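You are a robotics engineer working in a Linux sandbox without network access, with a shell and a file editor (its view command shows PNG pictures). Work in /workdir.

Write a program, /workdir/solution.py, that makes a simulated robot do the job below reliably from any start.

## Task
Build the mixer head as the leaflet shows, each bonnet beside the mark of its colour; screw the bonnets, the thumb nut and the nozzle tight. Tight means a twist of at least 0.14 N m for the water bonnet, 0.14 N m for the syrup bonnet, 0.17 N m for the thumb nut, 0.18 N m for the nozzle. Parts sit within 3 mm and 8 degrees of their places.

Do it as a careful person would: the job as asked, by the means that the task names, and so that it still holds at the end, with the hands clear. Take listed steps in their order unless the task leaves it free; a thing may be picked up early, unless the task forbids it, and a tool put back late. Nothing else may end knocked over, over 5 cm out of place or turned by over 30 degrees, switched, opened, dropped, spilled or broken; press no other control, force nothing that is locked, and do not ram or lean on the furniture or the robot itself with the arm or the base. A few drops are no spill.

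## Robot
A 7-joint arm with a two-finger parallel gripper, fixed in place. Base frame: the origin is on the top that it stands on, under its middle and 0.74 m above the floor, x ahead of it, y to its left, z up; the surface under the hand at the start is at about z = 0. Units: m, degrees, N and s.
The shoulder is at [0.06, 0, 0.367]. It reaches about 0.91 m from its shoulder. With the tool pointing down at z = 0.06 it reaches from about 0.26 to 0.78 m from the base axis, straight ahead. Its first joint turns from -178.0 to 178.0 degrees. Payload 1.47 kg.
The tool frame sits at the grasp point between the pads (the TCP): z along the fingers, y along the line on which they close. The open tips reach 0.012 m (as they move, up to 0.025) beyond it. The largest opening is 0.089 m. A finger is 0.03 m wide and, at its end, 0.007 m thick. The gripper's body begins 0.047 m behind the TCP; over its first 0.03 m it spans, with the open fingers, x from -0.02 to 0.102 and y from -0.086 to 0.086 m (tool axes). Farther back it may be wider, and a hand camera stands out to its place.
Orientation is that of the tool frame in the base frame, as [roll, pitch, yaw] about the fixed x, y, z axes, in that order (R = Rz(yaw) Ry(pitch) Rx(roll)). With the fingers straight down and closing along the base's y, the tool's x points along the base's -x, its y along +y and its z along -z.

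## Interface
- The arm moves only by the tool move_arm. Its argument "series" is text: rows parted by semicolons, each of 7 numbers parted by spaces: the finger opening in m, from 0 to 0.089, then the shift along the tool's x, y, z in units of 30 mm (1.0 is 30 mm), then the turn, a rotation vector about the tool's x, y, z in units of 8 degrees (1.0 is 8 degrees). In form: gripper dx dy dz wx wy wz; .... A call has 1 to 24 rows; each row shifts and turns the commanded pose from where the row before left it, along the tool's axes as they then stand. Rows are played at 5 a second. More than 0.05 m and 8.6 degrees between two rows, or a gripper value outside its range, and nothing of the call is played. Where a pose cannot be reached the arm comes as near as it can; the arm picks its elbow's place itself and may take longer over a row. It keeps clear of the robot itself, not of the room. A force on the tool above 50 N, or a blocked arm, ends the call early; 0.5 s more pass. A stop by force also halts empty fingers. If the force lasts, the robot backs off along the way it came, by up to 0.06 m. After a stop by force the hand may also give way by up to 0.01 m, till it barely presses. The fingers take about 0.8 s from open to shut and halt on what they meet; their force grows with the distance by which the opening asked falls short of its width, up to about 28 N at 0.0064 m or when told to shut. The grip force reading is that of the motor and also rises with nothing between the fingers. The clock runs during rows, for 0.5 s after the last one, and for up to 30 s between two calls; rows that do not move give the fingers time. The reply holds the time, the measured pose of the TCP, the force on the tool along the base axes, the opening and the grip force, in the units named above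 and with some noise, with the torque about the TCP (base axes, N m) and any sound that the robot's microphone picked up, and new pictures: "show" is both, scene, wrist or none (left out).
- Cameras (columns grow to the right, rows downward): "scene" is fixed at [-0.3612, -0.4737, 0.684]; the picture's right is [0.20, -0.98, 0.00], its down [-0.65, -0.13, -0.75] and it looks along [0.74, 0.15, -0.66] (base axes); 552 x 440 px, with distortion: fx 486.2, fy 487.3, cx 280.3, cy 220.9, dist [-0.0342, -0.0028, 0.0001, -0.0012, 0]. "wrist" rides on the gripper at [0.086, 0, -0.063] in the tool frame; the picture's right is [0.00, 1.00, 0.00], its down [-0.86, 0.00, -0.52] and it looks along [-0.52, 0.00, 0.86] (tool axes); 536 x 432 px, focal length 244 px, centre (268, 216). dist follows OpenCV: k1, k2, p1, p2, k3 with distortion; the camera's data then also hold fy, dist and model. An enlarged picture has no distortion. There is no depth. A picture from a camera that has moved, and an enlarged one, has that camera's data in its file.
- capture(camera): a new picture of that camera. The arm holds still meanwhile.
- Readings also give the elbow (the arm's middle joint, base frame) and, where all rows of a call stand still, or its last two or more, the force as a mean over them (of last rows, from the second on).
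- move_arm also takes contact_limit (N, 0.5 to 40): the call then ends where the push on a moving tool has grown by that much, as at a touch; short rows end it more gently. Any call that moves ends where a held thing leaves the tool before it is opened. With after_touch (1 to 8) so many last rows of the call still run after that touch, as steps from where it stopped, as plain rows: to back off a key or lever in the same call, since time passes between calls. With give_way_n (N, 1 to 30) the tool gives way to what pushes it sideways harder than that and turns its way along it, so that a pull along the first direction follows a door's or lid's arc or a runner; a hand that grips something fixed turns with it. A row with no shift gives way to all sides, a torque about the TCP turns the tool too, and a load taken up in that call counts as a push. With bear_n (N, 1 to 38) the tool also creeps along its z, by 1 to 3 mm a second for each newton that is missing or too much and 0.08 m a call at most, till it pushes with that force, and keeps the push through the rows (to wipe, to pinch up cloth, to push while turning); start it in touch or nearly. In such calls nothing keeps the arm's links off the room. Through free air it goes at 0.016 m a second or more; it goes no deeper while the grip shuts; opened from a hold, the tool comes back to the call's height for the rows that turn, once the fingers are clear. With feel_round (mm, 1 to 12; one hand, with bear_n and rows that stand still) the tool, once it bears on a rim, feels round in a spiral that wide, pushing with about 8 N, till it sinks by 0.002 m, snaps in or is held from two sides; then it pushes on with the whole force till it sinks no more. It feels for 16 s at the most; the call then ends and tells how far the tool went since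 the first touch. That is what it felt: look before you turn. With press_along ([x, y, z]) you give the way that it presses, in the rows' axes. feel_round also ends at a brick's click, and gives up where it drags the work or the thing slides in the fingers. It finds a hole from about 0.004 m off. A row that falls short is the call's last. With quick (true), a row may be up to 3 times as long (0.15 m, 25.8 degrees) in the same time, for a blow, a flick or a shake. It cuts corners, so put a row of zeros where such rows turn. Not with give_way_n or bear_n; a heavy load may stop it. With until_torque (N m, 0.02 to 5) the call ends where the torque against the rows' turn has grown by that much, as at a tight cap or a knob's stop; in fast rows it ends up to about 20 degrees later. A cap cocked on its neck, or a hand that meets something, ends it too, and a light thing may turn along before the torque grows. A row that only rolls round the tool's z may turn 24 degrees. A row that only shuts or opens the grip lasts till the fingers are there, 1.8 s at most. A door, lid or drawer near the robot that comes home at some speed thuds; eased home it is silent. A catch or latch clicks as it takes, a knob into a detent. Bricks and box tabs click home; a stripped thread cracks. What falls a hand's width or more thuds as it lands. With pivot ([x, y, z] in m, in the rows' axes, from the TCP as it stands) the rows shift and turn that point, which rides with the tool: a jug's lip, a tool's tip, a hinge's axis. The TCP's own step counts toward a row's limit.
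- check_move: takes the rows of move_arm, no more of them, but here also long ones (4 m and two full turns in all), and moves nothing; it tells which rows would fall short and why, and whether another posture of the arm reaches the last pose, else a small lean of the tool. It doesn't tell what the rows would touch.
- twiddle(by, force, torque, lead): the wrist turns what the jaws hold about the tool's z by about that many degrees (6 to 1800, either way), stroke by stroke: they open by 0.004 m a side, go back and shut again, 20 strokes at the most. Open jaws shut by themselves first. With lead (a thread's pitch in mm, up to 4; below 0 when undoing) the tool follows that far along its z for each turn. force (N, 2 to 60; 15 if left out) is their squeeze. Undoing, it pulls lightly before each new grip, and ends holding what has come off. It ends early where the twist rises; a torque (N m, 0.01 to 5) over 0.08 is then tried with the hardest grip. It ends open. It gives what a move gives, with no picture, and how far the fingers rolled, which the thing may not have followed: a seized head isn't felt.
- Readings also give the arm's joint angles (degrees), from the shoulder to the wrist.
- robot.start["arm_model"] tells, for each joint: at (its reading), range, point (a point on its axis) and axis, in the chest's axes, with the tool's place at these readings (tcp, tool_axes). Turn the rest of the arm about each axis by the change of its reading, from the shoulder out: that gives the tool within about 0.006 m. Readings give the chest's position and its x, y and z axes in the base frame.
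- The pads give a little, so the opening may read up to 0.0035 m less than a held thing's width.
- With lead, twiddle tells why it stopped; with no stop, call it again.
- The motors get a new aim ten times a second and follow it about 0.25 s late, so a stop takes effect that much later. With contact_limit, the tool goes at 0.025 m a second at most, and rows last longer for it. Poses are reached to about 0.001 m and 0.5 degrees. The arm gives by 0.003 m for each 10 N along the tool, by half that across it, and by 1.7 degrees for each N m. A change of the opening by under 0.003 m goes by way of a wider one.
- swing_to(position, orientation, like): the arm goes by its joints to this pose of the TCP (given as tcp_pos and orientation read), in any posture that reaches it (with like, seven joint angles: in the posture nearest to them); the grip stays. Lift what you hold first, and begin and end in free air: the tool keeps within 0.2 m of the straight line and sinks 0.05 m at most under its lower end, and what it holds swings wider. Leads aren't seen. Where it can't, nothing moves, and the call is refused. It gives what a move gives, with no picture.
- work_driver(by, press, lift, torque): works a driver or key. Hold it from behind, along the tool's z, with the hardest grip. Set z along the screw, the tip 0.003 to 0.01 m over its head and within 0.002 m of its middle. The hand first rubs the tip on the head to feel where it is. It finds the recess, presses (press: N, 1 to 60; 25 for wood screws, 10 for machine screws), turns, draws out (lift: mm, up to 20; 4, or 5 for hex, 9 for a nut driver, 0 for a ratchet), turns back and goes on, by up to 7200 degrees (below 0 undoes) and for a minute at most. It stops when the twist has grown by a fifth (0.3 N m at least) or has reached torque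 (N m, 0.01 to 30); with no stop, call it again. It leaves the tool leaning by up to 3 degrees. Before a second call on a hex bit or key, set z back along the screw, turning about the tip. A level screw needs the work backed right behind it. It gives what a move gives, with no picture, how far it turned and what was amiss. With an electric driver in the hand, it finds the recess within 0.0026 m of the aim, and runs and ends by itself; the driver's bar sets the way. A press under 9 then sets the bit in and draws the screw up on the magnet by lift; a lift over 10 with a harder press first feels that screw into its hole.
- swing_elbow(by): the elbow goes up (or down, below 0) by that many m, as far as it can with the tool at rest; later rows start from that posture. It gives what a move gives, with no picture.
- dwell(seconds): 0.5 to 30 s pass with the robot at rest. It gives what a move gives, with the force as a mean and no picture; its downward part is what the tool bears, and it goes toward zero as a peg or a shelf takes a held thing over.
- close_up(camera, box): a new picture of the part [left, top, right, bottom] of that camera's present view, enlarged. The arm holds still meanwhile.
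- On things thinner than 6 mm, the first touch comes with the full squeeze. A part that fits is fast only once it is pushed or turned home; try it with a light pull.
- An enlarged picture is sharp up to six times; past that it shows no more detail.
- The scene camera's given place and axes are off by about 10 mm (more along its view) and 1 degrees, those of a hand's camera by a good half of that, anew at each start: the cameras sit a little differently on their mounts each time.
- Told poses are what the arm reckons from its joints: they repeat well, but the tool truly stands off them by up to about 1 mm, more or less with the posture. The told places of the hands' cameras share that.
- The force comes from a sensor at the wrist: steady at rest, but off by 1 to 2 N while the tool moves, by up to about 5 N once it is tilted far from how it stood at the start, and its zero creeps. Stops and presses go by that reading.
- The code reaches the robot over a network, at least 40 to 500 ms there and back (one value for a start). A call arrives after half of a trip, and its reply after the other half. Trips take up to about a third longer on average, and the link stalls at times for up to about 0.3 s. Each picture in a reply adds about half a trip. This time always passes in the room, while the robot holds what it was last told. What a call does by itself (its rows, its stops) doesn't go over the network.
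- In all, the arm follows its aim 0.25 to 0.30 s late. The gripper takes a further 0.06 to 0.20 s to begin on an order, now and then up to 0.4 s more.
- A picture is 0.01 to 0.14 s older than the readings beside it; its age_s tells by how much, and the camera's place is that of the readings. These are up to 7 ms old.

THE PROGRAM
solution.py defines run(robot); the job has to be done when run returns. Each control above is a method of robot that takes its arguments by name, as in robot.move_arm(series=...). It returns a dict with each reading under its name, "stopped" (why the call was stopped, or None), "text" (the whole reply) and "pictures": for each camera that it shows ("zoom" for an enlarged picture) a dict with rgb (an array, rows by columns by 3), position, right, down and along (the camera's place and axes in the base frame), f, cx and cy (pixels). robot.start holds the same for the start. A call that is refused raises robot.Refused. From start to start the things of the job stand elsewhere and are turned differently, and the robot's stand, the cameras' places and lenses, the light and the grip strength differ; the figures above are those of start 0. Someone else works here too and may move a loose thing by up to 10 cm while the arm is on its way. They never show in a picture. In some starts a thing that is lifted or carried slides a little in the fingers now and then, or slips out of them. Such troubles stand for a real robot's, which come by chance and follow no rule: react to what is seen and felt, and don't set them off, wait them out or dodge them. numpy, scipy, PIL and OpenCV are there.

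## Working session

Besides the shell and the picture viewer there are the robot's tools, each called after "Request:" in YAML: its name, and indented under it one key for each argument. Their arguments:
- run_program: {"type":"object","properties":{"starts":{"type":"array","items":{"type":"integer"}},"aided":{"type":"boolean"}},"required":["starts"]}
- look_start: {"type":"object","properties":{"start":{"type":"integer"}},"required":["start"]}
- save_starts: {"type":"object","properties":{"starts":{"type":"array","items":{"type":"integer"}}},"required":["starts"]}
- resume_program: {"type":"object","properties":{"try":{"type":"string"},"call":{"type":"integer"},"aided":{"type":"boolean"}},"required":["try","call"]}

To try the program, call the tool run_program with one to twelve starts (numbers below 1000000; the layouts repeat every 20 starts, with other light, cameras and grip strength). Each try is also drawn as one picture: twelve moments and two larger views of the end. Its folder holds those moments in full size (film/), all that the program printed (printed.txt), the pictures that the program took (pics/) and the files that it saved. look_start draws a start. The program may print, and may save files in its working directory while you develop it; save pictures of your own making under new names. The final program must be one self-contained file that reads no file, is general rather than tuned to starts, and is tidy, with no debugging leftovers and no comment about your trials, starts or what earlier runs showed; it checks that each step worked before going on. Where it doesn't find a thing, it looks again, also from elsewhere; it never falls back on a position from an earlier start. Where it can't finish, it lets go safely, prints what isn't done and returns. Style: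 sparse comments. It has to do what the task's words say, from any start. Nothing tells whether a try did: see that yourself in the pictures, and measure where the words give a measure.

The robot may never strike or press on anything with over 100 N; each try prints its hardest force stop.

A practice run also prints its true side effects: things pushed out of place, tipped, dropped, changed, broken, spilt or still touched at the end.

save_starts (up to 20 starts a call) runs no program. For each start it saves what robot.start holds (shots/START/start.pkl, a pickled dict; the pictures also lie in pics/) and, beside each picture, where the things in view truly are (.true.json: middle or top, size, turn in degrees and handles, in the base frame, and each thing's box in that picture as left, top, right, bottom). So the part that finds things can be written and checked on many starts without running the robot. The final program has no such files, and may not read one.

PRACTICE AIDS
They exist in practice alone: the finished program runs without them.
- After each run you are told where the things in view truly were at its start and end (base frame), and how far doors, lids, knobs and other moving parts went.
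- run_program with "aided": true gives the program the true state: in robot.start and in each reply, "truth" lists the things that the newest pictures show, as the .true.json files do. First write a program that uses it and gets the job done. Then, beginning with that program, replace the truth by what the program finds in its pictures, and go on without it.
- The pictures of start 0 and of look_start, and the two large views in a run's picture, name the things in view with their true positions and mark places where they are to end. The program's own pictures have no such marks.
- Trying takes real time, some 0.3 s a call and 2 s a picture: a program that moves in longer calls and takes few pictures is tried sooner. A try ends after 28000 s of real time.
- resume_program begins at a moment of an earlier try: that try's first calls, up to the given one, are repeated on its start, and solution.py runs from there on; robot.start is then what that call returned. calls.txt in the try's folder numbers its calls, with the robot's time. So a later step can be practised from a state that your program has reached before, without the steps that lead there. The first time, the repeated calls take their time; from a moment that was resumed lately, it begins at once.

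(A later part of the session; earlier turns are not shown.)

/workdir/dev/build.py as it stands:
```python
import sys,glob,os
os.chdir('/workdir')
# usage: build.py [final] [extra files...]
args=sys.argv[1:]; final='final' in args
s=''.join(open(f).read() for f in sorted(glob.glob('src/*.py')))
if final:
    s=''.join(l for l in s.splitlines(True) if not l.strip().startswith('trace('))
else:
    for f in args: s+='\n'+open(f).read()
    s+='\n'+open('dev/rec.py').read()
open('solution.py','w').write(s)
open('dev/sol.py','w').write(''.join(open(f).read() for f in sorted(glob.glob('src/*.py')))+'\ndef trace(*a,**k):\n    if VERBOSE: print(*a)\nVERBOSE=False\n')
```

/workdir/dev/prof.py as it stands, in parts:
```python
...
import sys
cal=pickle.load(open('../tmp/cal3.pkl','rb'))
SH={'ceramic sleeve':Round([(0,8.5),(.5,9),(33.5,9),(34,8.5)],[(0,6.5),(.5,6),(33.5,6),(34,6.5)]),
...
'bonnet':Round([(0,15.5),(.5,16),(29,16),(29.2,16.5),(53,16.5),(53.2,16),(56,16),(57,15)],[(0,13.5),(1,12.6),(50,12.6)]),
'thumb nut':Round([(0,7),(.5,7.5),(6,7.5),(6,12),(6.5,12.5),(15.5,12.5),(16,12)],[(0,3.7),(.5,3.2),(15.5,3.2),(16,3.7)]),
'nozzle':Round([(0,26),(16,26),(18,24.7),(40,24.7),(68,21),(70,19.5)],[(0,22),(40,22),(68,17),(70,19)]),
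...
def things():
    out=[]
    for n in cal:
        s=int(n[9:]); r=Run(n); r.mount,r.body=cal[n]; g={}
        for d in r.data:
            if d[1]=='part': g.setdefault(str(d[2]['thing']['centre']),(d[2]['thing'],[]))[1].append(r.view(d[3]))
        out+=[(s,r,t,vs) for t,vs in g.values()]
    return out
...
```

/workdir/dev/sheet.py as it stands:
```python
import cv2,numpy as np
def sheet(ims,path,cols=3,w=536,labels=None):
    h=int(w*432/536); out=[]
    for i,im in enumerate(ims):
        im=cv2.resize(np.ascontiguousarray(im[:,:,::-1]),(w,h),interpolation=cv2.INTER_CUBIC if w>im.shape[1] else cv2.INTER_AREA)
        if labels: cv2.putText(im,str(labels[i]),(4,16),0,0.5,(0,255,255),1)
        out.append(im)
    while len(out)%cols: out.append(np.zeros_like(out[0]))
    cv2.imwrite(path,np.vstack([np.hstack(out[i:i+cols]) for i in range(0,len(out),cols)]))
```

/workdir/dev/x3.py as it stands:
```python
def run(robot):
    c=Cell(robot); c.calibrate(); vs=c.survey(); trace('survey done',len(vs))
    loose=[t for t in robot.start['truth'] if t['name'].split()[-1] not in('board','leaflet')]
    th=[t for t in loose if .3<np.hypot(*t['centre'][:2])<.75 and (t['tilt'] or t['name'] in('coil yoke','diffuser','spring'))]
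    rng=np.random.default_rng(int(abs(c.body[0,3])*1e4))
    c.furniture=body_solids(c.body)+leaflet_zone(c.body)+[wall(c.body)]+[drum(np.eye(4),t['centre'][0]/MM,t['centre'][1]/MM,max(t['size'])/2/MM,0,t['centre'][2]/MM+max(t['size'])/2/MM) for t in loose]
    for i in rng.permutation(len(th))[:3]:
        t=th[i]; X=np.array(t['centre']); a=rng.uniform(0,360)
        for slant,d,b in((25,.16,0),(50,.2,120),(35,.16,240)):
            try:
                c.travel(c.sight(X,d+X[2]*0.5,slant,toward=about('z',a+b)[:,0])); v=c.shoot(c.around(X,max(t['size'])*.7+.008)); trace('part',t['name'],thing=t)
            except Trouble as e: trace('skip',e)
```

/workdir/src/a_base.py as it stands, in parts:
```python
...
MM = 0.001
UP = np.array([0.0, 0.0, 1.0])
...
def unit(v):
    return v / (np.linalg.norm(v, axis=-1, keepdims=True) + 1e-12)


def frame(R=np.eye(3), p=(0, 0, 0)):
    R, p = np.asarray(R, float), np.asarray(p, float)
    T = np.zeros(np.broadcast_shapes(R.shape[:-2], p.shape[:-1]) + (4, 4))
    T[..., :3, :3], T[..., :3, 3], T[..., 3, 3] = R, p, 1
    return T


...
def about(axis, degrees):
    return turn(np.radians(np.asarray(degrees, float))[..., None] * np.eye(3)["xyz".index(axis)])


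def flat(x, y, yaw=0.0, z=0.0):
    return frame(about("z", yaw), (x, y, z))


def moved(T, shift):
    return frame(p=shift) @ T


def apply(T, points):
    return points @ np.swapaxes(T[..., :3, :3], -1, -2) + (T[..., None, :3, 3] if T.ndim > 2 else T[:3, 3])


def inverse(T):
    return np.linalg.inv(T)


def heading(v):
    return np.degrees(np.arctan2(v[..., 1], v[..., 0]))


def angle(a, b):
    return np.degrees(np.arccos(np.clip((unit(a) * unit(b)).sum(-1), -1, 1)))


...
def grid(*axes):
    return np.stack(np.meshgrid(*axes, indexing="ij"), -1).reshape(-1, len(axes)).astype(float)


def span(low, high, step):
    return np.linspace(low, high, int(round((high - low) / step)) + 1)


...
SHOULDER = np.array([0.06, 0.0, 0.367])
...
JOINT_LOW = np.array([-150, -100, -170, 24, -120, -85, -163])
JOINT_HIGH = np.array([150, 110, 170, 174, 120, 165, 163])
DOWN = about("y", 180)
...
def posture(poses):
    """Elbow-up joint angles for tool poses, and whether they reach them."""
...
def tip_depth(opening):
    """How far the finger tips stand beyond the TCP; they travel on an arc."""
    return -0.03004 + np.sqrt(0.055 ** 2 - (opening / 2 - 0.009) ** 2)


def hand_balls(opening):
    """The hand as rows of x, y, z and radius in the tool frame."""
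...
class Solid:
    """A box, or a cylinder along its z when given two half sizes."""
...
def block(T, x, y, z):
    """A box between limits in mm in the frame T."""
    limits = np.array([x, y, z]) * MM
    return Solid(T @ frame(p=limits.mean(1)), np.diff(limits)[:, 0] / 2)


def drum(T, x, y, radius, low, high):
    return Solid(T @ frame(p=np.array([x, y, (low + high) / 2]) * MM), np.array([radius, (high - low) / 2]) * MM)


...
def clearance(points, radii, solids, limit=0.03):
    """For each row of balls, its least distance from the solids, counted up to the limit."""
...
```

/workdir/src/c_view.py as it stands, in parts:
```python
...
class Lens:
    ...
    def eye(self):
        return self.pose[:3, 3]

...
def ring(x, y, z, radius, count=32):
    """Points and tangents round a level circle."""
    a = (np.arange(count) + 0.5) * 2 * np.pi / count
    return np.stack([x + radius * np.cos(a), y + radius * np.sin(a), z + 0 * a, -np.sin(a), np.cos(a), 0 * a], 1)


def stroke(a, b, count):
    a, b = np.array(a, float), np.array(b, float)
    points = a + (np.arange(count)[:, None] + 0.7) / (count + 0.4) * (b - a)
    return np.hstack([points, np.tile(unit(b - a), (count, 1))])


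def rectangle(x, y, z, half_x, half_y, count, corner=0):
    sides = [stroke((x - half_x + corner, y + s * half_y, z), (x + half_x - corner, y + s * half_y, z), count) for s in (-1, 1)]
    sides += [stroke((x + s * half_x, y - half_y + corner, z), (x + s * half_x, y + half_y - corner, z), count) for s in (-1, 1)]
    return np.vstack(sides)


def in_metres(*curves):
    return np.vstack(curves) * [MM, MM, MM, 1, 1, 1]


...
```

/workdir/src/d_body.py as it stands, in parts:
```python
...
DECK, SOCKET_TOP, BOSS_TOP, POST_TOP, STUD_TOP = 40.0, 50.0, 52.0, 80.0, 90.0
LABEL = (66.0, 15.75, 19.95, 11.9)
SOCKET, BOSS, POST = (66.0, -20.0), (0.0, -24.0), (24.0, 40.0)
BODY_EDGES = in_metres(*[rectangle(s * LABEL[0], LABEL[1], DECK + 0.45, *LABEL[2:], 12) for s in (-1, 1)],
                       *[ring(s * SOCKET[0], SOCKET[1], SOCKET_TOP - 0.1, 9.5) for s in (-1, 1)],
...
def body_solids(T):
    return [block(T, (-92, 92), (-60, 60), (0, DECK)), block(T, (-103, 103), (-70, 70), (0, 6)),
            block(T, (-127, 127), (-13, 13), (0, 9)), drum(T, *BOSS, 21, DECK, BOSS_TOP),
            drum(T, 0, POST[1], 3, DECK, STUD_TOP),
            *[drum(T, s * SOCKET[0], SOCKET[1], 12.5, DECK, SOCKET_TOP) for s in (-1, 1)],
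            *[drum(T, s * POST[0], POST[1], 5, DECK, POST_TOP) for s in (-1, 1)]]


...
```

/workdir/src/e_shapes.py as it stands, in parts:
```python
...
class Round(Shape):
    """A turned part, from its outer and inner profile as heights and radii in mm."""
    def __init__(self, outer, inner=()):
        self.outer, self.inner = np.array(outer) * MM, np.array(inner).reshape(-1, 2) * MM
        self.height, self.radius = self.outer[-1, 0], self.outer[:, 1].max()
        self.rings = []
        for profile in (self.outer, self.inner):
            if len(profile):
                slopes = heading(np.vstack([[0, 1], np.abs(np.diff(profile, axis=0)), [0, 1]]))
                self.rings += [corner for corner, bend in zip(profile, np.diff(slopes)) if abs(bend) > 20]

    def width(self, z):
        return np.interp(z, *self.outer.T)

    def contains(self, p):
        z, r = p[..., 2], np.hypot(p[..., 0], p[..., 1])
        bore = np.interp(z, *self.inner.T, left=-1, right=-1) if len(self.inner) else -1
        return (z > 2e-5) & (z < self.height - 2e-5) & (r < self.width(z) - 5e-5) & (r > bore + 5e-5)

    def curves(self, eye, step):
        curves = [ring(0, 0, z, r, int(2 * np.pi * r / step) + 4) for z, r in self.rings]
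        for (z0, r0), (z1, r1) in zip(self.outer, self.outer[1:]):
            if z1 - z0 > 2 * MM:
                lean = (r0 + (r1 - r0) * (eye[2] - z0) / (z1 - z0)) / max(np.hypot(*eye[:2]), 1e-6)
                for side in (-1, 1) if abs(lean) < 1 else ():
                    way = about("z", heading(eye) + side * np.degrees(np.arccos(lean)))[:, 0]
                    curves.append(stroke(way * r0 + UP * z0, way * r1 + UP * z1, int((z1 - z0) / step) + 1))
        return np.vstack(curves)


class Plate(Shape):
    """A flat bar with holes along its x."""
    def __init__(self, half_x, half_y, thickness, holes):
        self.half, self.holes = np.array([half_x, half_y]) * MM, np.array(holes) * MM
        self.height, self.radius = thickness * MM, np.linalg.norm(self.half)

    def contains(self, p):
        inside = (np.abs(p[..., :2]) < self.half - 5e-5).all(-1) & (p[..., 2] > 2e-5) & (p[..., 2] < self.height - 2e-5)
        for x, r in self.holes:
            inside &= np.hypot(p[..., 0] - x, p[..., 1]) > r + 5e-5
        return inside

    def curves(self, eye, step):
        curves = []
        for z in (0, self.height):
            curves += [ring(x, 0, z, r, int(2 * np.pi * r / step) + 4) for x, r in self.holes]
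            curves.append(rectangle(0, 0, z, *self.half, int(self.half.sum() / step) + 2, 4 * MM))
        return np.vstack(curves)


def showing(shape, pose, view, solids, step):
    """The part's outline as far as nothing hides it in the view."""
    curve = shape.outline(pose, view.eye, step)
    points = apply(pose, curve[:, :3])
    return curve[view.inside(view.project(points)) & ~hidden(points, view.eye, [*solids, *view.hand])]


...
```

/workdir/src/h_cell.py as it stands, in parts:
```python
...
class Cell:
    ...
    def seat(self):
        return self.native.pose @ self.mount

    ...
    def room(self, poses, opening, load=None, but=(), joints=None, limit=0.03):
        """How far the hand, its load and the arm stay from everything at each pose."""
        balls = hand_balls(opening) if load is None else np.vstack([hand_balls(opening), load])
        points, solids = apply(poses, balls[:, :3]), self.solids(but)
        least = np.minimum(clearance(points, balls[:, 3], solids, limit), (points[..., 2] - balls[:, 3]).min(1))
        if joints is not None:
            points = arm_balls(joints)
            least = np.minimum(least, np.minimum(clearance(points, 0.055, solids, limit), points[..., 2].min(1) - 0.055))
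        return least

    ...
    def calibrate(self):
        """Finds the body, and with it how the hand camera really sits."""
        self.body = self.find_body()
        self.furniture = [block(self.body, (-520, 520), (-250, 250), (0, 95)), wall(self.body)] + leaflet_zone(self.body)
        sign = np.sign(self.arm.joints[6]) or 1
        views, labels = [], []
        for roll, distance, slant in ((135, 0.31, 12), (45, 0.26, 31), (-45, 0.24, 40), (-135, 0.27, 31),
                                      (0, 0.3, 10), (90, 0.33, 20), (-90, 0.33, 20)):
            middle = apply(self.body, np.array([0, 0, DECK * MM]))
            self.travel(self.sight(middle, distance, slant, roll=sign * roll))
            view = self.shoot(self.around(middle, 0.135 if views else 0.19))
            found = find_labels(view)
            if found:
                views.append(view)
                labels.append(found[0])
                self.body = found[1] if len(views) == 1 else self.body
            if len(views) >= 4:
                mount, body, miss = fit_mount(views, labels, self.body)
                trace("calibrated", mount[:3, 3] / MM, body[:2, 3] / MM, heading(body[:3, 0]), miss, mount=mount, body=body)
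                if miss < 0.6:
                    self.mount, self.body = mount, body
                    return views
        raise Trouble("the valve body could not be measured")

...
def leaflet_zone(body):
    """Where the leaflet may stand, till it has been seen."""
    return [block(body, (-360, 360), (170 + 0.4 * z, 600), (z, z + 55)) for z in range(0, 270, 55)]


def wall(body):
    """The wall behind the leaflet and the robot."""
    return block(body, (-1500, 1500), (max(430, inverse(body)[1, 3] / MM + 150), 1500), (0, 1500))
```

View /workdir/tmp/a.png

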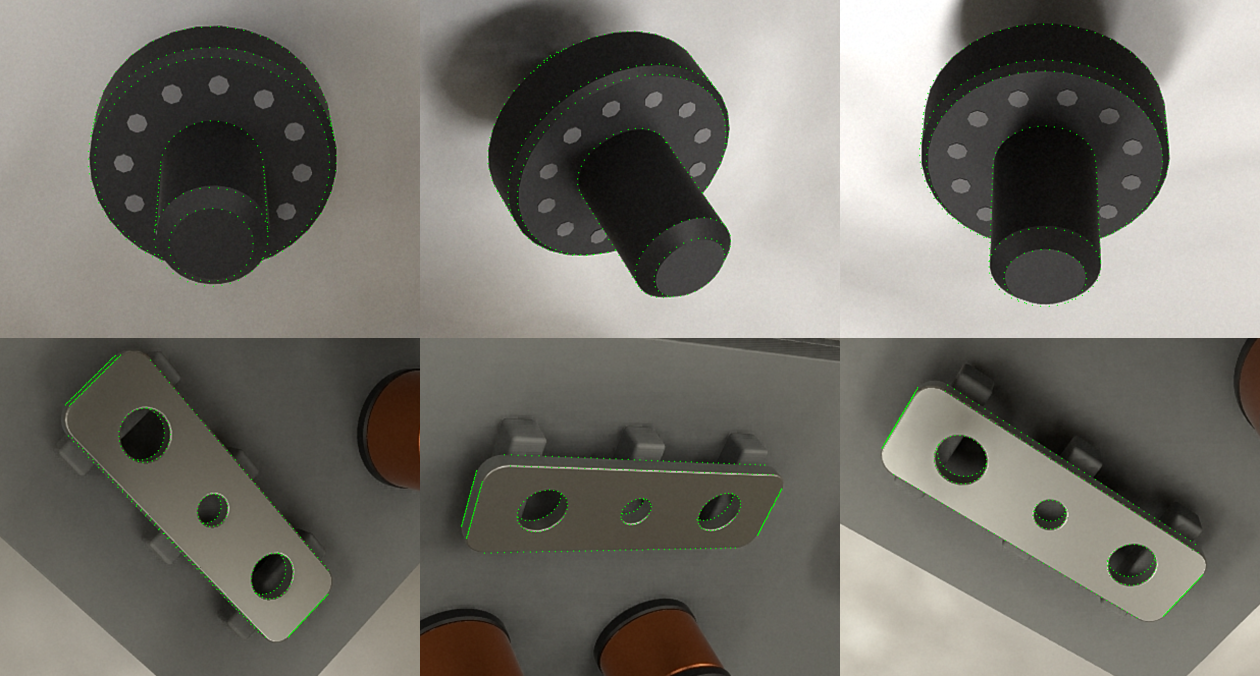

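```bash
cd /workdir; python3 - <<'E'
s=open('src/e_shapes.py').read()
s=s.replace('''        self.height, self.radius = self.outer[-1, 0], self.outer[:, 1].max()
        self.rings = []
''','''        self.height, self.radius = self.outer[-1, 0], self.outer[:, 1].max()
        self.spins = span(0, 345, 15)
        self.hull = np.vstack([ring(0, 0, z, r, 12)[:, :3] for z, r in self.outer[np.diff(self.outer[:, 1], prepend=0) >= 0]])
        self.rings, self.drums = [], []
        for (z0, r0), (z1, r1) in zip(outer, outer[1:]):
            if z1 - z0 > 2:
                merged = self.drums and abs(self.drums[-1][0] - r0) < 1.5
                radius, low, _ = self.drums.pop() if merged else (0, max(0, z0 - 1.2), 0)
                self.drums.append((max(radius, r0, r1), low, min(outer[-1][0], z1 + (2 if z1 + 2 >= outer[-1][0] else 0.6))))
''')
s=s.replace('''    def width(self, z):
        return np.interp(z, *self.outer.T)

''','''    def solids(self, pose):
        return [drum(pose, 0, 0, *sizes) for sizes in self.drums]

''').replace("self.width(z)","np.interp(z, *self.outer.T)")
s=s.replace('''        self.height, self.radius = thickness * MM, np.linalg.norm(self.half)
''','''        self.height, self.radius = thickness * MM, np.linalg.norm(self.half)
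        self.spins = np.array([0.0, 180.0])
        self.hull = grid(np.linspace(-half_x, half_x, 7), (-half_y, half_y), (0, thickness)) * MM

    def solids(self, pose):
        return [Solid(pose @ frame(p=self.middle), (*self.half, self.height / 2))]
''')
s=s.replace('''            curves.append(rectangle(0, 0, z, *self.half, int(self.half.sum() / step) + 2, 4 * MM))''','''            curves.append(rectangle(0, 0, z, *self.half, step, 4 * MM))''')
s=s.replace('''def showing(''','''class Valve(Shape):
    """The body's deck with its labels, sockets, boss and posts."""

    height, radius = 2 * DECK * MM, 15 * MM

    def __init__(self):
        socket = Round([(0, 12.5), (9.4, 12.5), (10, 11.9)], [(0, 9.4), (9.4, 9.4), (10, 10)])
        boss = Round([(0, 21), (11.4, 21), (12, 20.4)], [(0, 7.7), (11.4, 7.7), (12, 8.3)])
        post = Round([(0, 4.9), (38.5, 4.9), (40, 3.4)])
        self.pieces = [(boss, BOSS), (Round([(0, 2.95), (49, 2.95), (50, 2)]), (0, POST[1]))]
        self.pieces += [(piece, (s * x, y)) for s in (-1, 1) for piece, (x, y) in ((socket, SOCKET), (post, POST))]

    def outline(self, pose, eye, step):
        curves = [in_metres(rectangle(s * LABEL[0], LABEL[1], DECK + 0.45, *LABEL[2:], step / MM)) for s in (-1, 1)]
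        for piece, place in self.pieces:
            shift = np.array([*place, DECK]) * MM
            curve = piece.outline(pose @ frame(p=shift), eye, step)
            curves.append(curve[curve[:, 2] > MM] + np.r_[shift, 0, 0, 0])
        return np.vstack(curves)


def showing(''')
open('src/e_shapes.py','w').write(s)
s=open('src/c_view.py').read()
a=s.index('def rectangle'); b=s.index('def in_metres')
s=s[:a]+'''def rectangle(x, y, z, half_x, half_y, step, corner=0):
    sides = [((x - half_x + corner, y + s * half_y, z), (x + half_x - corner, y + s * half_y, z)) for s in (-1, 1)]
    sides += [((x + s * half_x, y - half_y + corner, z), (x + s * half_x, y + half_y - corner, z)) for s in (-1, 1)]
    return np.vstack([stroke(a, b, step) for a, b in sides])


'''+s[b:]
s=s.replace('''def stroke(a, b, count):
    a, b = np.array(a, float), np.array(b, float)
''','''def stroke(a, b, step):
    a, b = np.array(a, float), np.array(b, float)
    count = int(np.linalg.norm(b - a) / step) + 1
''')
open('src/c_view.py','w').write(s)
s=open('src/e_shapes.py').read()
s=s.replace("way * r1 + UP * z1, int((z1 - z0) / step) + 1))","way * r1 + UP * z1, step))")
open('src/e_shapes.py','w').write(s)
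s=open('src/d_body.py').read()
s=s.replace("*LABEL[2:], 12) for s","*LABEL[2:], 2.7) for s")
open('src/d_body.py','w').write(s)
E
cat > src/f_parts.py <<'E'


# ---------------------------------------------------------------- the parts and their seats

class Kind:
    """A sort of part: its shape, the heights between which it is gripped and its width there, in mm."""

    def __init__(self, name, shape, band, width, two_way=False):
        self.name, self.shape, self.width, self.two_way = name, shape, width * MM, two_way
        across = span(-12, 12, 4) if isinstance(shape, Plate) else [0]
        self.band = grid(across, [0], np.linspace(*band, 21)) * MM
        self.enough = min(1.0, 20 / (band[1] - band[0]))


def tube(height, radius, bore):
    return Round([(0, radius - 0.6), (0.6, radius), (height - 0.6, radius), (height, radius - 0.6)],
                 [(0, bore + 0.6), (0.6, bore), (height - 0.6, bore), (height, bore + 0.6)])


VALVE = Valve()
CAP = Round([(0, 15.9), (0.6, 16.5), (55.5, 16.5), (57, 15)], [(0, 13.65), (0.6, 13.05), (52, 13.05)])
SLEEVE = Kind("sleeve", tube(34, 9, 6.1), (0, 34), 18, two_way=True)
PISTON = Kind("piston", Round([(0, 4.35), (1.2, 5.55), (26, 5.55), (26, 7.5), (26.5, 8), (34.9, 8), (35.4, 7.5),
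                               (35.4, 3.6), (42.2, 3.6), (43.4, 2.4)]), (26, 35.4), 16)
SPRING = Kind("spring", tube(20, 7, 5.5), (0, 20), 14, two_way=True)
WATER = Kind("water bonnet", CAP, (0, 56), 33)
SYRUP = Kind("syrup bonnet", CAP, (0, 56), 33)
COIL = Kind("coil", Round([(0, 15.35), (0.6, 15.95), (3.4, 15.95), (3.4, 15.45), (26.6, 15.45), (26.6, 15.95), (29.4, 15.95),
                           (30, 15.35)], [(0, 6.1), (0.6, 5.5), (29.4, 5.5), (30, 6.1)]), (0, 30), 32, two_way=True)
YOKE = Kind("yoke", Plate(39.9, 11.85, 4, [(-24, 5.85), (0, 3.85), (24, 5.85)]), (0, 4), 24, two_way=True)
NUT = Kind("thumb nut", Round([(0, 7.1), (0.6, 7.7), (5, 7.7), (5, 11.9), (5.6, 12.5), (15.4, 12.5), (16, 11.9)],
                              [(0, 3.9), (0.6, 3.3), (15.4, 3.3), (16, 3.9)]), (5, 16), 25)
SEAL = Kind("seal", Round([(0, 26.4), (0.6, 27), (4.4, 27), (5, 26.4)], [(0, 22), (5, 22)]), (0, 5), 54, two_way=True)
DIFFUSER = Kind("diffuser", Round([(0, 6.3), (1, 7.3), (11, 7.3), (11, 16), (12, 17), (19.8, 17), (20.8, 16), (20.8, 7),
                                   (40, 7), (42, 5.1)]), (22, 40), 14)
NOZZLE = Kind("nozzle", Round([(0, 26.1), (16, 26.1), (17.8, 24.85), (39.5, 24.85), (68.1, 21), (70, 19.2)],
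                              [(0, 22), (40, 22), (67.9, 17), (70, 19.2)]), (18, 40), 49.7)


class Seat:
    """Where a part goes: the height of its foot when home and when it first meets something, in mm."""

    def __init__(self, kind, place, home, entry, torque=None):
        self.kind, self.place, self.home, self.entry, self.torque, self.thing = kind, place, home, entry, torque, None

    def pose(self, body, height):
        return body @ frame(p=np.array([*self.place, height]) * MM)


def seats():
    """The steps of the leaflet, in their order."""
    sockets = [(s * SOCKET[0], SOCKET[1]) for s in (-1, 1)]
    stud = (0, POST[1])
    return [*[Seat(SLEEVE, place, 30, SOCKET_TOP) for place in sockets],
            *[Seat(PISTON, place, 38, 64) for place in sockets],
            *[Seat(SPRING, place, 73.4, 81.4) for place in sockets],
            *[Seat(kind, place, DECK, 93.4, 0.14) for kind, place in zip((WATER, SYRUP), sockets)],
            *[Seat(COIL, (s * POST[0], POST[1]), DECK, POST_TOP) for s in (-1, 1)],
            Seat(YOKE, stud, 70, STUD_TOP), Seat(NUT, stud, 74, STUD_TOP, 0.17),
            Seat(SEAL, BOSS, DECK, BOSS_TOP), Seat(DIFFUSER, BOSS, 41, BOSS_TOP), Seat(NOZZLE, BOSS, 45, 83, 0.18)]


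class Thing:
    def __init__(self, kind, pose):
        self.kind, self.pose, self.in_hand, self.seat = kind, pose, None, None

    @property
    def middle(self):
        return apply(self.pose, self.kind.shape.middle)

    def solids(self):
        return self.kind.shape.solids(self.pose)

    def balls(self, pose):
        points = apply(pose, self.kind.shape.hull)
        return np.c_[points, np.zeros(len(points))]


def turned_over(shape, pose):
    return pose @ frame(about("x", 180), UP * shape.height)


def levelled(shape, pose):
    """The same pose of a round part, spun so that its y is level."""
    if isinstance(shape, Plate):
        return pose
    axis = pose[:3, 2]
    return frame(about("z", heading(axis)) @ about("y", angle(axis, UP)), pose[:3, 3])
E
cat > src/i_plan.py <<'E'


# ---------------------------------------------------------------- choosing grips

GAP = 0.005
LIFT = 0.06
LEANS = (0, 15, -15, 30, -30, 45, -45, 60, -60, 75, -75, 90, -90, 110, -110, 130, -130)


def pad_share(kind, grips):
    """How much of the part's gripping band lies on the pads, as a share of what is enough, and how far off their middle."""
    p = apply(inverse(grips), kind.band) / MM
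    x, back = np.abs(p[..., 0]), tip_depth(kind.width) / MM - p[..., 2]
    on = (np.hypot(np.maximum(x - 10, 0), np.maximum(4.3 - back, 0)) < 4) & (back < 38)
    return np.minimum(on.mean(1) / kind.enough, 1), np.abs((p[..., 0] * on).sum(1)) / np.maximum(on.sum(1), 1)


def grips_of(kind, lean, centred):
    """Tool poses in the part's frame, the fingers leaning by so many degrees from its axis, and a cost for each."""
    R = DOWN @ about("y", lean)
    depths = np.r_[span(-14, -4, 2), span(-3, 7, 0.5), span(8, 30, 2)]
    across, deep = grid([0] if centred else (0, 4, -4, 8, -8, 12, -12, 17, -17), depths).T * MM
    grips = frame(R, kind.band.mean(0) - np.stack([across, 0 * deep, tip_depth(kind.width) - deep], 1) @ R.T)
    share, aside = pad_share(kind, grips)
    balls = hand_balls(kind.width + 4 * MM)
    good = (share > 0.35) & (clearance(apply(grips, balls[:, :3]), balls[:, 3], kind.shape.solids(np.eye(4))) > MM / 2)
    cost = 8 * (1 - share) ** 2 + 2 * (1 - share) + (aside / 9) ** 2 + (abs(lean) / 40) ** 2 + 0.3 * bool(lean)
    order = np.flatnonzero(good)[np.argsort(cost[good], kind="stable")]
    return grips[order], cost[order]


class Stop:
    """A pose of the hand at a part or at its place, with the way straight out of it."""

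    def __init__(self, cost, tool, part, way):
        self.cost, self.tool, self.part, self.way = cost, tool, part, way


class Planner(Cell):
    def __init__(self, robot):
        super().__init__(robot)
        self.spoilt = []

    def strain(self, tools, thing):
        """A cost for having the hand at these poses, round the part; infinite where it cannot be."""
        cost = np.full(len(tools), np.inf)
        joints, reached = posture(tools)
        live = np.flatnonzero(reached)
        for opening, arm in ((thing.kind.width + 2 * GAP, True), (thing.kind.width, False)):
            if len(live):
                room = self.room(tools[live], opening, but=[thing], joints=joints[live] if arm else None, limit=3 * MM)
                live, room = live[room > 0.55 * MM], room[room > 0.55 * MM]
        if len(live):
            tools, joints = tools[live], joints[live]
            above = self.room(moved(tools, 6 * MM * UP), thing.kind.width + 2 * GAP, but=[thing], joints=joints, limit=6 * MM)
            margin = np.minimum(joints - JOINT_LOW, JOINT_HIGH - joints).min(1)
            cost[live] = (1.2 * (1 - room / (3 * MM)) ** 2 + 4 * (1 - above / (6 * MM)) ** 2 + 6 * tools[:, 2, 1] ** 2
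                          + np.maximum(1 - margin / 20, 0) + (joints[:, 4] / 90) ** 2 + (joints[:, 6] / 400) ** 2)
            for tool in self.spoilt:
                turned = Rotation.from_matrix(tool[:3, :3].T @ tools[:, :3, :3]).magnitude()
                cost[live] += 4 * (turned < 0.5) * (np.linalg.norm(tools[:, :3, 3] - tool[:3, 3], axis=1) < 0.03)
        return cost

    def way_out(self, tool, part, thing, rise):
        """A free straight way for the hand and the part; straight up by rise from a seat."""
        back = -tool[:3, 2]
        ways = [UP * rise] if rise else [LIFT * unit(way) for way in (UP, UP + back, back + 0.2 * UP) if unit(way)[2] > 0.2]
        steps = np.linspace(0, 1, 13)
        for way in ways:
            tools = np.array([moved(tool, step * way) for step in steps])
            joints, reached = posture(tools)
            if reached.all() and np.abs(np.diff(joints, axis=0)).max() < 8:
                balls = hand_balls(thing.kind.width + 2 * GAP)
                own = clearance(apply(tools, balls[:, :3]), balls[:, 3], thing.kind.shape.solids(part))
                room = np.minimum(own, self.room(tools, thing.kind.width + 2 * GAP, but=[thing], joints=joints))
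                load = thing.balls(inverse(tool) @ part)
                free = np.ones(1) if rise else clearance(apply(tools, load[:, :3]), 0, self.solids([thing]))
                if room.min() >= min(room[0] - 0.1 * MM, 2 * MM) and free.min() >= min(free[0] - MM, MM):
                    return way
        return None

    def stops(self, thing, parts, grips, rise=0):
        """For each grip a lower bound of its cost at any of the part's poses, and a function that gives its best stop."""
        spins = frame(about("z", thing.kind.shape.spins))
        parts = np.concatenate([part @ spins for part in parts])
        tools = parts[None] @ grips[:, None]
        costs = self.strain(tools.reshape(-1, 4, 4), thing).reshape(len(grips), -1)

        def best(i):
            for j in np.argsort(costs[i])[:6]:
                way = self.way_out(tools[i, j], parts[j], thing, rise) if costs[i, j] < np.inf else None
                if way is not None:
                    return Stop(costs[i, j], tools[i, j], parts[j], way)
            return None

        return costs.min(1), best

    def transfer(self, thing, targets, rise=0, leans=LEANS, centred=False):
        """The best grip that serves both where the part is and at a target: the stop at the part, and the whole cost."""
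        shape = thing.kind.shape
        sources = [thing.pose] + [turned_over(shape, thing.pose)] * thing.kind.two_way
        sources = [levelled(shape, source) for source in sources]
        choice, least = None, np.inf
        for lean in leans:
            grips, costs = grips_of(thing.kind, lean, centred)
            if len(grips) and costs[0] + 0.5 < least:
                grips, costs = grips[costs < least], costs[costs < least]
                taking, take = self.stops(thing, sources, grips)
                live = np.flatnonzero(costs + taking < least)
                if len(live):
                    putting, put = self.stops(thing, targets, grips[live], rise)
                    bounds = (costs + taking)[live] + putting
                    for k in np.argsort(bounds)[:8]:
                        first = take(live[k]) if bounds[k] < least else None
                        second = first and put(k)
                        if second and costs[live[k]] + first.cost + second.cost < least:
                            choice, least = first, costs[live[k]] + first.cost + second.cost
        return choice, least
E
python3 - <<'E'
s=open('/workdir/src/h_cell.py').read()
s=s.replace("least = np.minimum(least, np.minimum(clearance(points, 0.055, solids, limit), points[..., 2].min(1) - 0.055))","least = np.minimum(least, np.minimum(clearance(points, 0.055, solids, limit), points[..., 2].min(1) - 0.055))")
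s=s.replace('''                    self.mount, self.body = mount, body
                    return views''','''                    self.mount, self.body = mount, body
                    return views''')
open('/workdir/src/h_cell.py','w').write(s)
E
cat > dev/world.py <<'E'
# truth -> model, for offline planner tests and aided runs
NAMES={'ceramic sleeve':SLEEVE,'flow piston':PISTON,'spring':SPRING,'solenoid coil':COIL,'coil yoke':YOKE,'nozzle seal':SEAL,'diffuser':DIFFUSER,'water bonnet':WATER,'syrup bonnet':SYRUP,'thumb nut':NUT,'nozzle':NOZZLE}
def from_truth(c,truth,axis=lambda t:t['yaw']-90):
    c.things=[]; c.furniture=body_solids(c.body)+[wall(c.body)]; leaf=leaflet_zone(c.body)
    for t in truth:
        k=NAMES.get(t['name']); p=np.array(t['centre'])
        if k:
            R=about('z',axis(t))@about('y',t['tilt']) if t['tilt'] else about('z',t['yaw'])
            c.things.append(Thing(k,frame(R,p-R@k.shape.middle)))
            if k is YOKE: c.things[-1].pose[2,3]=.02; c.furniture.append(block(flat(*p[:2],t['yaw']),(-34,34),(-17,17),(0,20)))
            if k is SEAL: c.things[-1].pose[2,3]=.02; c.furniture.append(block(flat(*p[:2],t['yaw']),(-6,6),(-34,34),(0,20)))
        elif 'board' in t['name']:
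            h=np.array(t['size'])/2/MM; c.furniture.append(block(flat(*p[:2],t['yaw']),(-h[0],h[0]),(-h[1],h[1]),(0,12)))
        else:
            T=flat(*p[:2],t['yaw']); leaf=[block(T,(-210,210),(-97+z*.6,97),(z,z+22)) for z in range(0,265,22)]
    c.furniture+=leaf
E
python3 - <<'E'
import json,glob,pickle
for s in range(20):
    st=pickle.load(open(f'/workdir/shots/{s}/start.pkl','rb')); names=set()
    n=[len(json.load(open(f))) for f in sorted(glob.glob(f'/workdir/shots/{s}/pics/*.true.json'))]
    r=glob.glob(f'/workdir/runs/00[78]_start{s}/log.pkl')
    print(s,n,r and [t['name'][:9] for t in pickle.load(open(r[0],'rb'))[0][1]['truth'] if 'board' in t['name'] or 'leaf' in t['name']], r and len(pickle.load(open(r[0],'rb'))[0][1]['truth']))
E
```

```text
0 [2, 2] ['regulator'] 16
1 [2, 2] ['regulator'] 16
2 [2, 2] ['nozzle pa'] 16
3 [2, 2] ['mixer hea'] 16
4 [2, 2] ['mixer hea'] 16
5 [2, 2] ['nozzle pa'] 16
6 [2, 2] ['regulator'] 16
7 [2, 2] ['regulator'] 16
8 [2, 2] ['nozzle pa'] 16
9 [2, 2] ['regulator'] 16
10 [2, 2] ['mixer hea'] 16
11 [2, 2] ['mixer hea'] 16
12 [2, 2] ['nozzle pa'] 16
13 [2, 2] [] []
14 [2, 2] ['mixer hea'] 16
15 [2, 2] ['mixer hea'] 16
16 [2, 2] ['mixer hea'] 16
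17 [2, 2] ['nozzle pa'] 16
18 [2, 2] ['nozzle pa'] 16
19 [2, 2] ['nozzle pa'] 16
```

```bash
cd /workdir; python3 dev/build.py; cd dev; cat > table.py <<'E'
from load import *
import re
tab={}
for s in range(20):
    th={}
    L=[]
    for f in glob.glob(f'../runs/00[78]_start{s}/log.pkl'): L+=pickle.load(open(f,'rb'))[0][1]['truth']
    extra=[]
    for d in glob.glob('../shots/*'):
        if int(d.split('/')[-1])%20==s:
            for f in glob.glob(d+'/pics/*.true.json'):
                j=json.load(open(f)); j=[v for v in j.values() if isinstance(v,list)][0]; extra+=j
    for f in glob.glob(f'../runs/00[78]_start{s}/log.pkl'):
        for l in pickle.load(open(f,'rb')):
            if l[0]=='call': extra+=[t for t in l[3].get('truth') or [] if 'board' in t['name'] or 'leaf' in t['name']]
    for t in extra:
        if not any(u['name']==t['name'] and (np.linalg.norm(np.subtract(u['centre'],t['centre']))<.01) for u in L): L.append(t)
    tab[s]=[{k:t[k] for k in('name','centre','size','yaw','tilt')} for t in L]
    print(s,len(L),[t['name'][:9] for t in L if 'board' in t['name'] or 'leaf' in t['name']])
pickle.dump(tab,open('../tmp/truth.pkl','wb'))
cal=pickle.load(open('../tmp/cal3.pkl','rb'))
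for n,(m,b) in cal.items():
    s=int(n[9:]); o=[]
    for t in tab[s]:
        if 'board' in t['name'] or 'leaf' in t['name']: o+=[t['name'][:3],(apply(inverse(b),np.array(t['centre']))[:2]/MM).round(),round((t['yaw']-heading(b[:3,0])+180)%360-180)]
    g=[t for t in tab[s] if t['name'].startswith('nozzle p')]
    if g:
        B=flat(*g[0]['centre'][:2],g[0]['yaw']); o+=[(apply(inverse(B),np.array(t['centre']))[:2]/MM).round() for t in tab[s] if t['name'] in('coil yoke','nozzle seal')]
    print(s,*o)
E
python3 table.py | tail -19
```

```text
10 mix [ 69. 345.] 3 noz [301.  55.] -3 reg [-286.  -49.] 13 [ 45. -62.] [-68. -55.]
14 mix [ 19. 351.] -4 noz [263.  60.] -17 reg [-271.  -20.] 0 [ 45. -62.] [-68. -55.]
17 noz [316.  26.] -24 mix [ 24. 318.] -5 reg [-288.   42.] 5 [ 45. -62.] [-67. -55.]
19 noz [239.  30.] 1 mix [ 24. 313.] -4 reg [-269.  -19.] 0 [ 46. -62.] [-67. -56.]
6 reg [-269.  -19.] 0 mix [-85. 328.] 1 noz [310.  24.] 8 [ 45. -62.] [-68. -55.]
7 reg [-257.   10.] 1 noz [242.   3.] -5 mix [132. 293.] -15 [ 46. -61.] [-67. -55.]
9 reg [-271.  -19.] 0 mix [ 28. 347.] -7 noz [308.  76.] 11 [ 45. -62.] [-69. -54.]
0 reg [-270.  -21.] 0 noz [223.  65.] 19 mix [-15. 355.] 3 [ 42. -62.] [-70. -54.]
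1 reg [-271.  -20.] 0 noz [305.  83.] 2 mix [ 26. 357.] 6 [ 45. -62.] [-68. -54.]
11 mix [-39. 318.] 6 reg [-279.  -24.] 2 noz [297.  18.] -17 [ 45. -63.] [-68. -55.]
12 noz [259. -38.] 15 mix [  9. 304.] 7 reg [-270.  -20.] 0 [ 45. -62.] [-68. -56.]
15 mix [ 99. 333.] -3 reg [-249.  -57.] -3 noz [266. -18.] 0 [ 46. -62.] [-68. -55.]
16 mix [-117.  328.] -11 reg [-304.   56.] 10 noz [315.  30.] 3 [ 45. -62.] [-68. -55.]
18 noz [234.  64.] 3 mix [ 46. 318.] -6 reg [-305.  -22.] -5 [ 45. -61.] [-68. -56.]
2 noz [283. -13.] 4 reg [-270.  -21.] 0 mix [-111.  311.] -15 [ 46. -61.] [-68. -54.]
3 mix [-63. 336.] 0 mix [-63. 336.] 0 noz [308.  -3.] 0 reg [-310.  -24.] 1 [ 46. -62.] [-67. -55.] [ 46. -62.] [-67. -55.]
4 mix [107. 295.] 11 reg [-247.  -24.] 4 noz [293.   6.] 6 [ 45. -62.] [-68. -54.]
5 noz [268.  22.] -26 mix [-87. 318.] 11 reg [-288.  -33.] 0 [ 45. -63.] [-69. -56.]
8 noz [317.  -8.] -19 mix [-117.  295.] 7 reg [-317.  -17.] 4 [ 44. -62.] [-69. -54.]
```

```bash
cd /workdir; cat >> src/i_plan.py <<'E'

    def free_spots(self, thing):
        """Places on the bare bench with room round them, the handiest first."""
        spots = apply(self.body, grid(span(-0.42, 0.42, 0.015), span(-0.17, 0.17, 0.015), [0]))
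        room = clearance(spots[:, None] + [[0, 0, 0.01], [0, 0, 0.09]], 0, self.solids([thing]), 0.09) - thing.kind.shape.radius
        out = np.linalg.norm((spots - SHOULDER)[:, :2], axis=1)
        cost = -room / 0.02 + ((out - 0.45) / 0.13) ** 4 + np.linalg.norm(spots - self.body[:3, 3], axis=1) / 0.3
        cost += 3 * (np.linalg.norm((spots - thing.middle)[:, :2], axis=1) < 0.04)
        chosen = []
        for spot in spots[room > 0.012][np.argsort(cost[room > 0.012])]:
            if len(chosen) < 4 and all(np.linalg.norm(spot - other) > 0.08 for other in chosen):
                chosen.append(spot)
        return chosen

    def resting(self, thing, spot, upright):
        """The part standing at a spot, or lying there with its top toward the robot."""
        shape = thing.kind.shape
        if upright or isinstance(shape, Plate):
            return [flat(*spot[:2], yaw) for yaw in ((0, 45, 90, 135) if isinstance(shape, Plate) else (0,))]
        turns = [about("z", heading(SHOULDER - spot) + aside) @ about("y", 90) for aside in (0, 50, -50)]
        return [frame(R, spot + UP * shape.radius - R @ shape.middle) for R in turns]

    def seating(self, seat):
        """The pose at which a part is let go at its seat, and how far above that it hovers."""
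        height = seat.home + seat.drop
        return [seat.pose(self.body, height)], (max(seat.entry + 9, 64) - height) * MM

    def plan(self, thing, seat):
        """The stop at which to take the part, and where to put it down on the way: None where it goes straight in."""
        screwed = seat is not None and seat.torque is not None
        direct, least = (None, np.inf) if seat is None else self.transfer(
            thing, *self.seating(seat), (0,) if screwed else LEANS, screwed)
        best = direct, None
        for upright, extra in ((True, 4), (False, 9)):
            for spot in self.free_spots(thing) if least > extra + 2 else ():
                targets = self.resting(thing, spot, upright)
                stop, cost = self.transfer(thing, targets)
                if cost + extra < least:
                    best, least = (stop, targets), cost + extra
                if cost < 5:
                    break
        return (*best, least)
E
python3 - <<'E'
s=open('/workdir/src/f_parts.py').read()
s=s.replace('''    def __init__(self, kind, place, home, entry, torque=None):
        self.kind, self.place, self.home, self.entry, self.torque, self.thing = kind, place, home, entry, torque, None''','''    def __init__(self, kind, place, home, entry, torque=None, drop=0.0):
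        self.kind, self.place, self.home, self.entry, self.torque, self.drop = kind, place, home, entry, torque, drop
        self.thing = None''')
open('/workdir/src/f_parts.py','w').write(s)
E
python3 dev/build.py; cd dev; cat > plantest.py <<'E'
from load import *
import time,sys
exec(open('world.py').read())
tab=pickle.load(open('../tmp/truth.pkl','rb')); cal=pickle.load(open('../tmp/cal3.pkl','rb')); cal={int(n[9:]):v for n,v in cal.items()}
class FakeRobot: pass
def cell(s):
    r=FakeRobot(); r.start=pickle.load(open(f'../shots/{s}/start.pkl','rb')); c=Planner(r); c.mount,c.body=cal[s]; return c
def lean(st): return angle(st.tool[:3,2],-st.part[:3,2])
if __name__=='__main__':
  for s in map(int,sys.argv[1:]):
    c=cell(s); L=[]
    for t in tab[s]:
        if t['name'] not in [u['name'] for u in L] or t['name'] in('ceramic sleeve','flow piston','spring','solenoid coil'): L.append(t)
    rng=np.random.default_rng(s)
    from_truth(c,L,lambda t:t['yaw']-90 if t['name']!='x' else 0); t0=time.time(); out=[]
    for seat in seats():
        th=[t for t in c.things if t.kind is seat.kind and t.seat is None][0]; o=seat.kind.name[:4]+('L' if th.pose[2,2]<.5 else '')
        for k in range(3):
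            st,tg,cost=c.plan(th,seat)
            if st is None: o+=' FAIL(r%.2f)'%np.hypot(*(th.middle-SHOULDER)[:2]); break
            o+=' %s%.0f/%.1f'%('' if tg is None else 'U' if tg[0][2,2]>.5 else 'R',lean(st),cost)
            if tg is None: break
            th.pose=tg[0]
        th.pose=seat.pose(c.body,seat.home); th.seat=seat; out.append(o)
    print(s,'%.0fs'%(time.time()-t0),' | '.join(out),flush=True)
E
(python3 plantest.py 0 1 2 3 4 5 6 7 8 9 > ../tmp/p1.txt 2>&1 &  python3 plantest.py 10 11 12 14 15 16 17 18 19 > ../tmp/p2.txt 2>&1; wait); cat ../tmp/p1.txt ../tmp/p2.txt
```

```text
Still running in the background as job /tmp/bash_jobs.1000/e14afdc010c1 (pid 2624).
```

```bash
cd /workdir; cat tmp/p1.txt tmp/p2.txt
```

```text
0 114s slee 0/2.2 | slee 0/2.2 | pist 15/1.6 | pist 15/1.9 | spri 0/0.7 | spri 0/0.9 | wate 0/0.0 | syruL U75/10.0 0/0.0 | coil 0/0.0 | coil 0/0.0 | yoke 0/2.5 | thum 0/0.0 | seal 0/1.8 | diff 30/1.4 | nozz 0/0.2
1 113s slee 0/2.3 | slee 0/2.3 | pist 30/3.7 | pist 15/2.4 | spri 0/0.7 | spri 0/0.9 | wate 0/0.6 | syruL U45/9.0 0/0.0 | coil 0/0.0 | coil 15/0.9 | yoke FAIL(r0.77) | thum U30/5.3 0/0.0 | seal 0/1.8 | diff 0/0.0 | nozz 0/0.0
2 73s slee 0/2.2 | slee 0/2.2 | pist 0/1.1 | pist 15/1.7 | spri 0/1.1 | spri 0/0.7 | wate 0/0.0 | syruL U60/7.0 0/0.0 | coil 0/0.0 | coil 0/0.4 | yoke 0/3.2 | thum U15/5.6 0/0.0 | seal 0/1.9 | diff 0/0.0 | nozz 0/0.0
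10 126s sleeL 30/6.9 | slee 0/2.2 | pist 0/1.1 | pist 0/1.1 | spri 0/0.7 | spri 0/0.7 | wate U45/5.7 0/0.0 | syru 0/0.6 | coil 0/0.0 | coil 0/0.6 | yoke FAIL(r0.21) | thum 0/0.5 | seal 0/2.0 | diff 0/0.1 | nozz 0/0.0
11 63s slee 15/3.4 | slee 0/2.3 | pist 0/1.1 | pist 0/1.1 | spri 0/0.7 | spri 0/0.7 | wate 0/0.0 | syru 0/0.0 | coil 0/0.0 | coil 0/0.3 | yoke 0/2.6 | thum 0/0.0 | seal 0/1.9 | diff 0/0.0 | nozz 0/0.0
12 109s slee 0/2.2 | slee 0/2.2 | pist 0/1.1 | pist 0/1.1 | spri 0/0.7 | spri 30/2.4 | wate 0/0.0 | syruL U30/5.7 0/0.0 | coil 15/1.1 | coil 0/0.0 | yoke 0/3.2 | thum U30/5.7 0/0.0 | seal 0/1.8 | diff 15/1.4 | nozz 0/0.0
14 64s slee 0/2.2 | slee 0/2.2 | pist 30/4.5 | pist 0/1.1 | spri 0/0.7 | spri 0/0.7 | wateL U45/6.1 0/0.0 | syru 0/0.0 | coil 0/0.0 | coil 0/0.0 | yoke FAIL(r0.23) | thum U30/5.9 0/0.0 | seal 0/2.0 | diff 15/1.5 | nozz 0/0.0
```

```bash
kill -- -$(cat /tmp/bash_jobs.1000/e14afdc010c1/pid); cd /workdir/dev; export OMP_NUM_THREADS=1 OPENBLAS_NUM_THREADS=1; timeout 300 python3 -m cProfile -s tottime plantest.py 11 | head -22 | cut -c1-200
```

```text
11 33s slee 15/3.4 | slee 0/2.3 | pist 0/1.1 | pist 0/1.1 | spri 0/0.7 | spri 0/0.7 | wate 0/0.0 | syru 0/0.0 | coil 0/0.0 | coil 0/0.3 | yoke 0/2.6 | thum 0/0.0 | seal 0/1.9 | diff 0/0.0 | nozz 0/0.0
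         1552029 function calls (1537353 primitive calls) in 33.351 seconds

   Ordered by: internal time

   ncalls  tottime  percall  cumtime  percall filename:lineno(function)
    86141   16.678    0.000   16.678    0.000 {method 'reduce' of 'numpy.ufunc' objects}
      634    8.801    0.014   30.021    0.047 sol.py:188(clearance)
     4814    2.871    0.001    8.319    0.002 sol.py:163(distance)
     5125    1.381    0.000    1.381    0.000 {method 'nonzero' of 'numpy.ndarray' objects}
      109    0.586    0.005    1.704    0.016 sol.py:96(posture)
     4814    0.482    0.000    0.482    0.000 {method 'at' of 'numpy.ufunc' objects}
      693    0.475    0.001    0.478    0.001 sol.py:41(apply)
      273    0.318    0.001    0.391    0.001 sol.py:83(forward)
     5886    0.196    0.000    0.203    0.000 shape_base.py:380(stack)
     5668    0.130    0.000    0.326    0.000 numeric.py:1556(cross)
      231    0.085    0.000   29.219    0.126 sol.py:728(room)
     5517    0.073    0.000    0.342    0.000 sol.py:14(unit)
    12853    0.056    0.000    0.056    0.000 {method 'astype' of 'numpy.ndarray' objects}
    34008    0.053    0.000    0.081    0.000 numeric.py:1420(normalize_axis_tuple)
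     5635    0.044    0.000    0.275    0.000 _linalg.py:2623(norm)
      164    0.043    0.000    0.230    0.001 sol.py:149(arm_balls)
```

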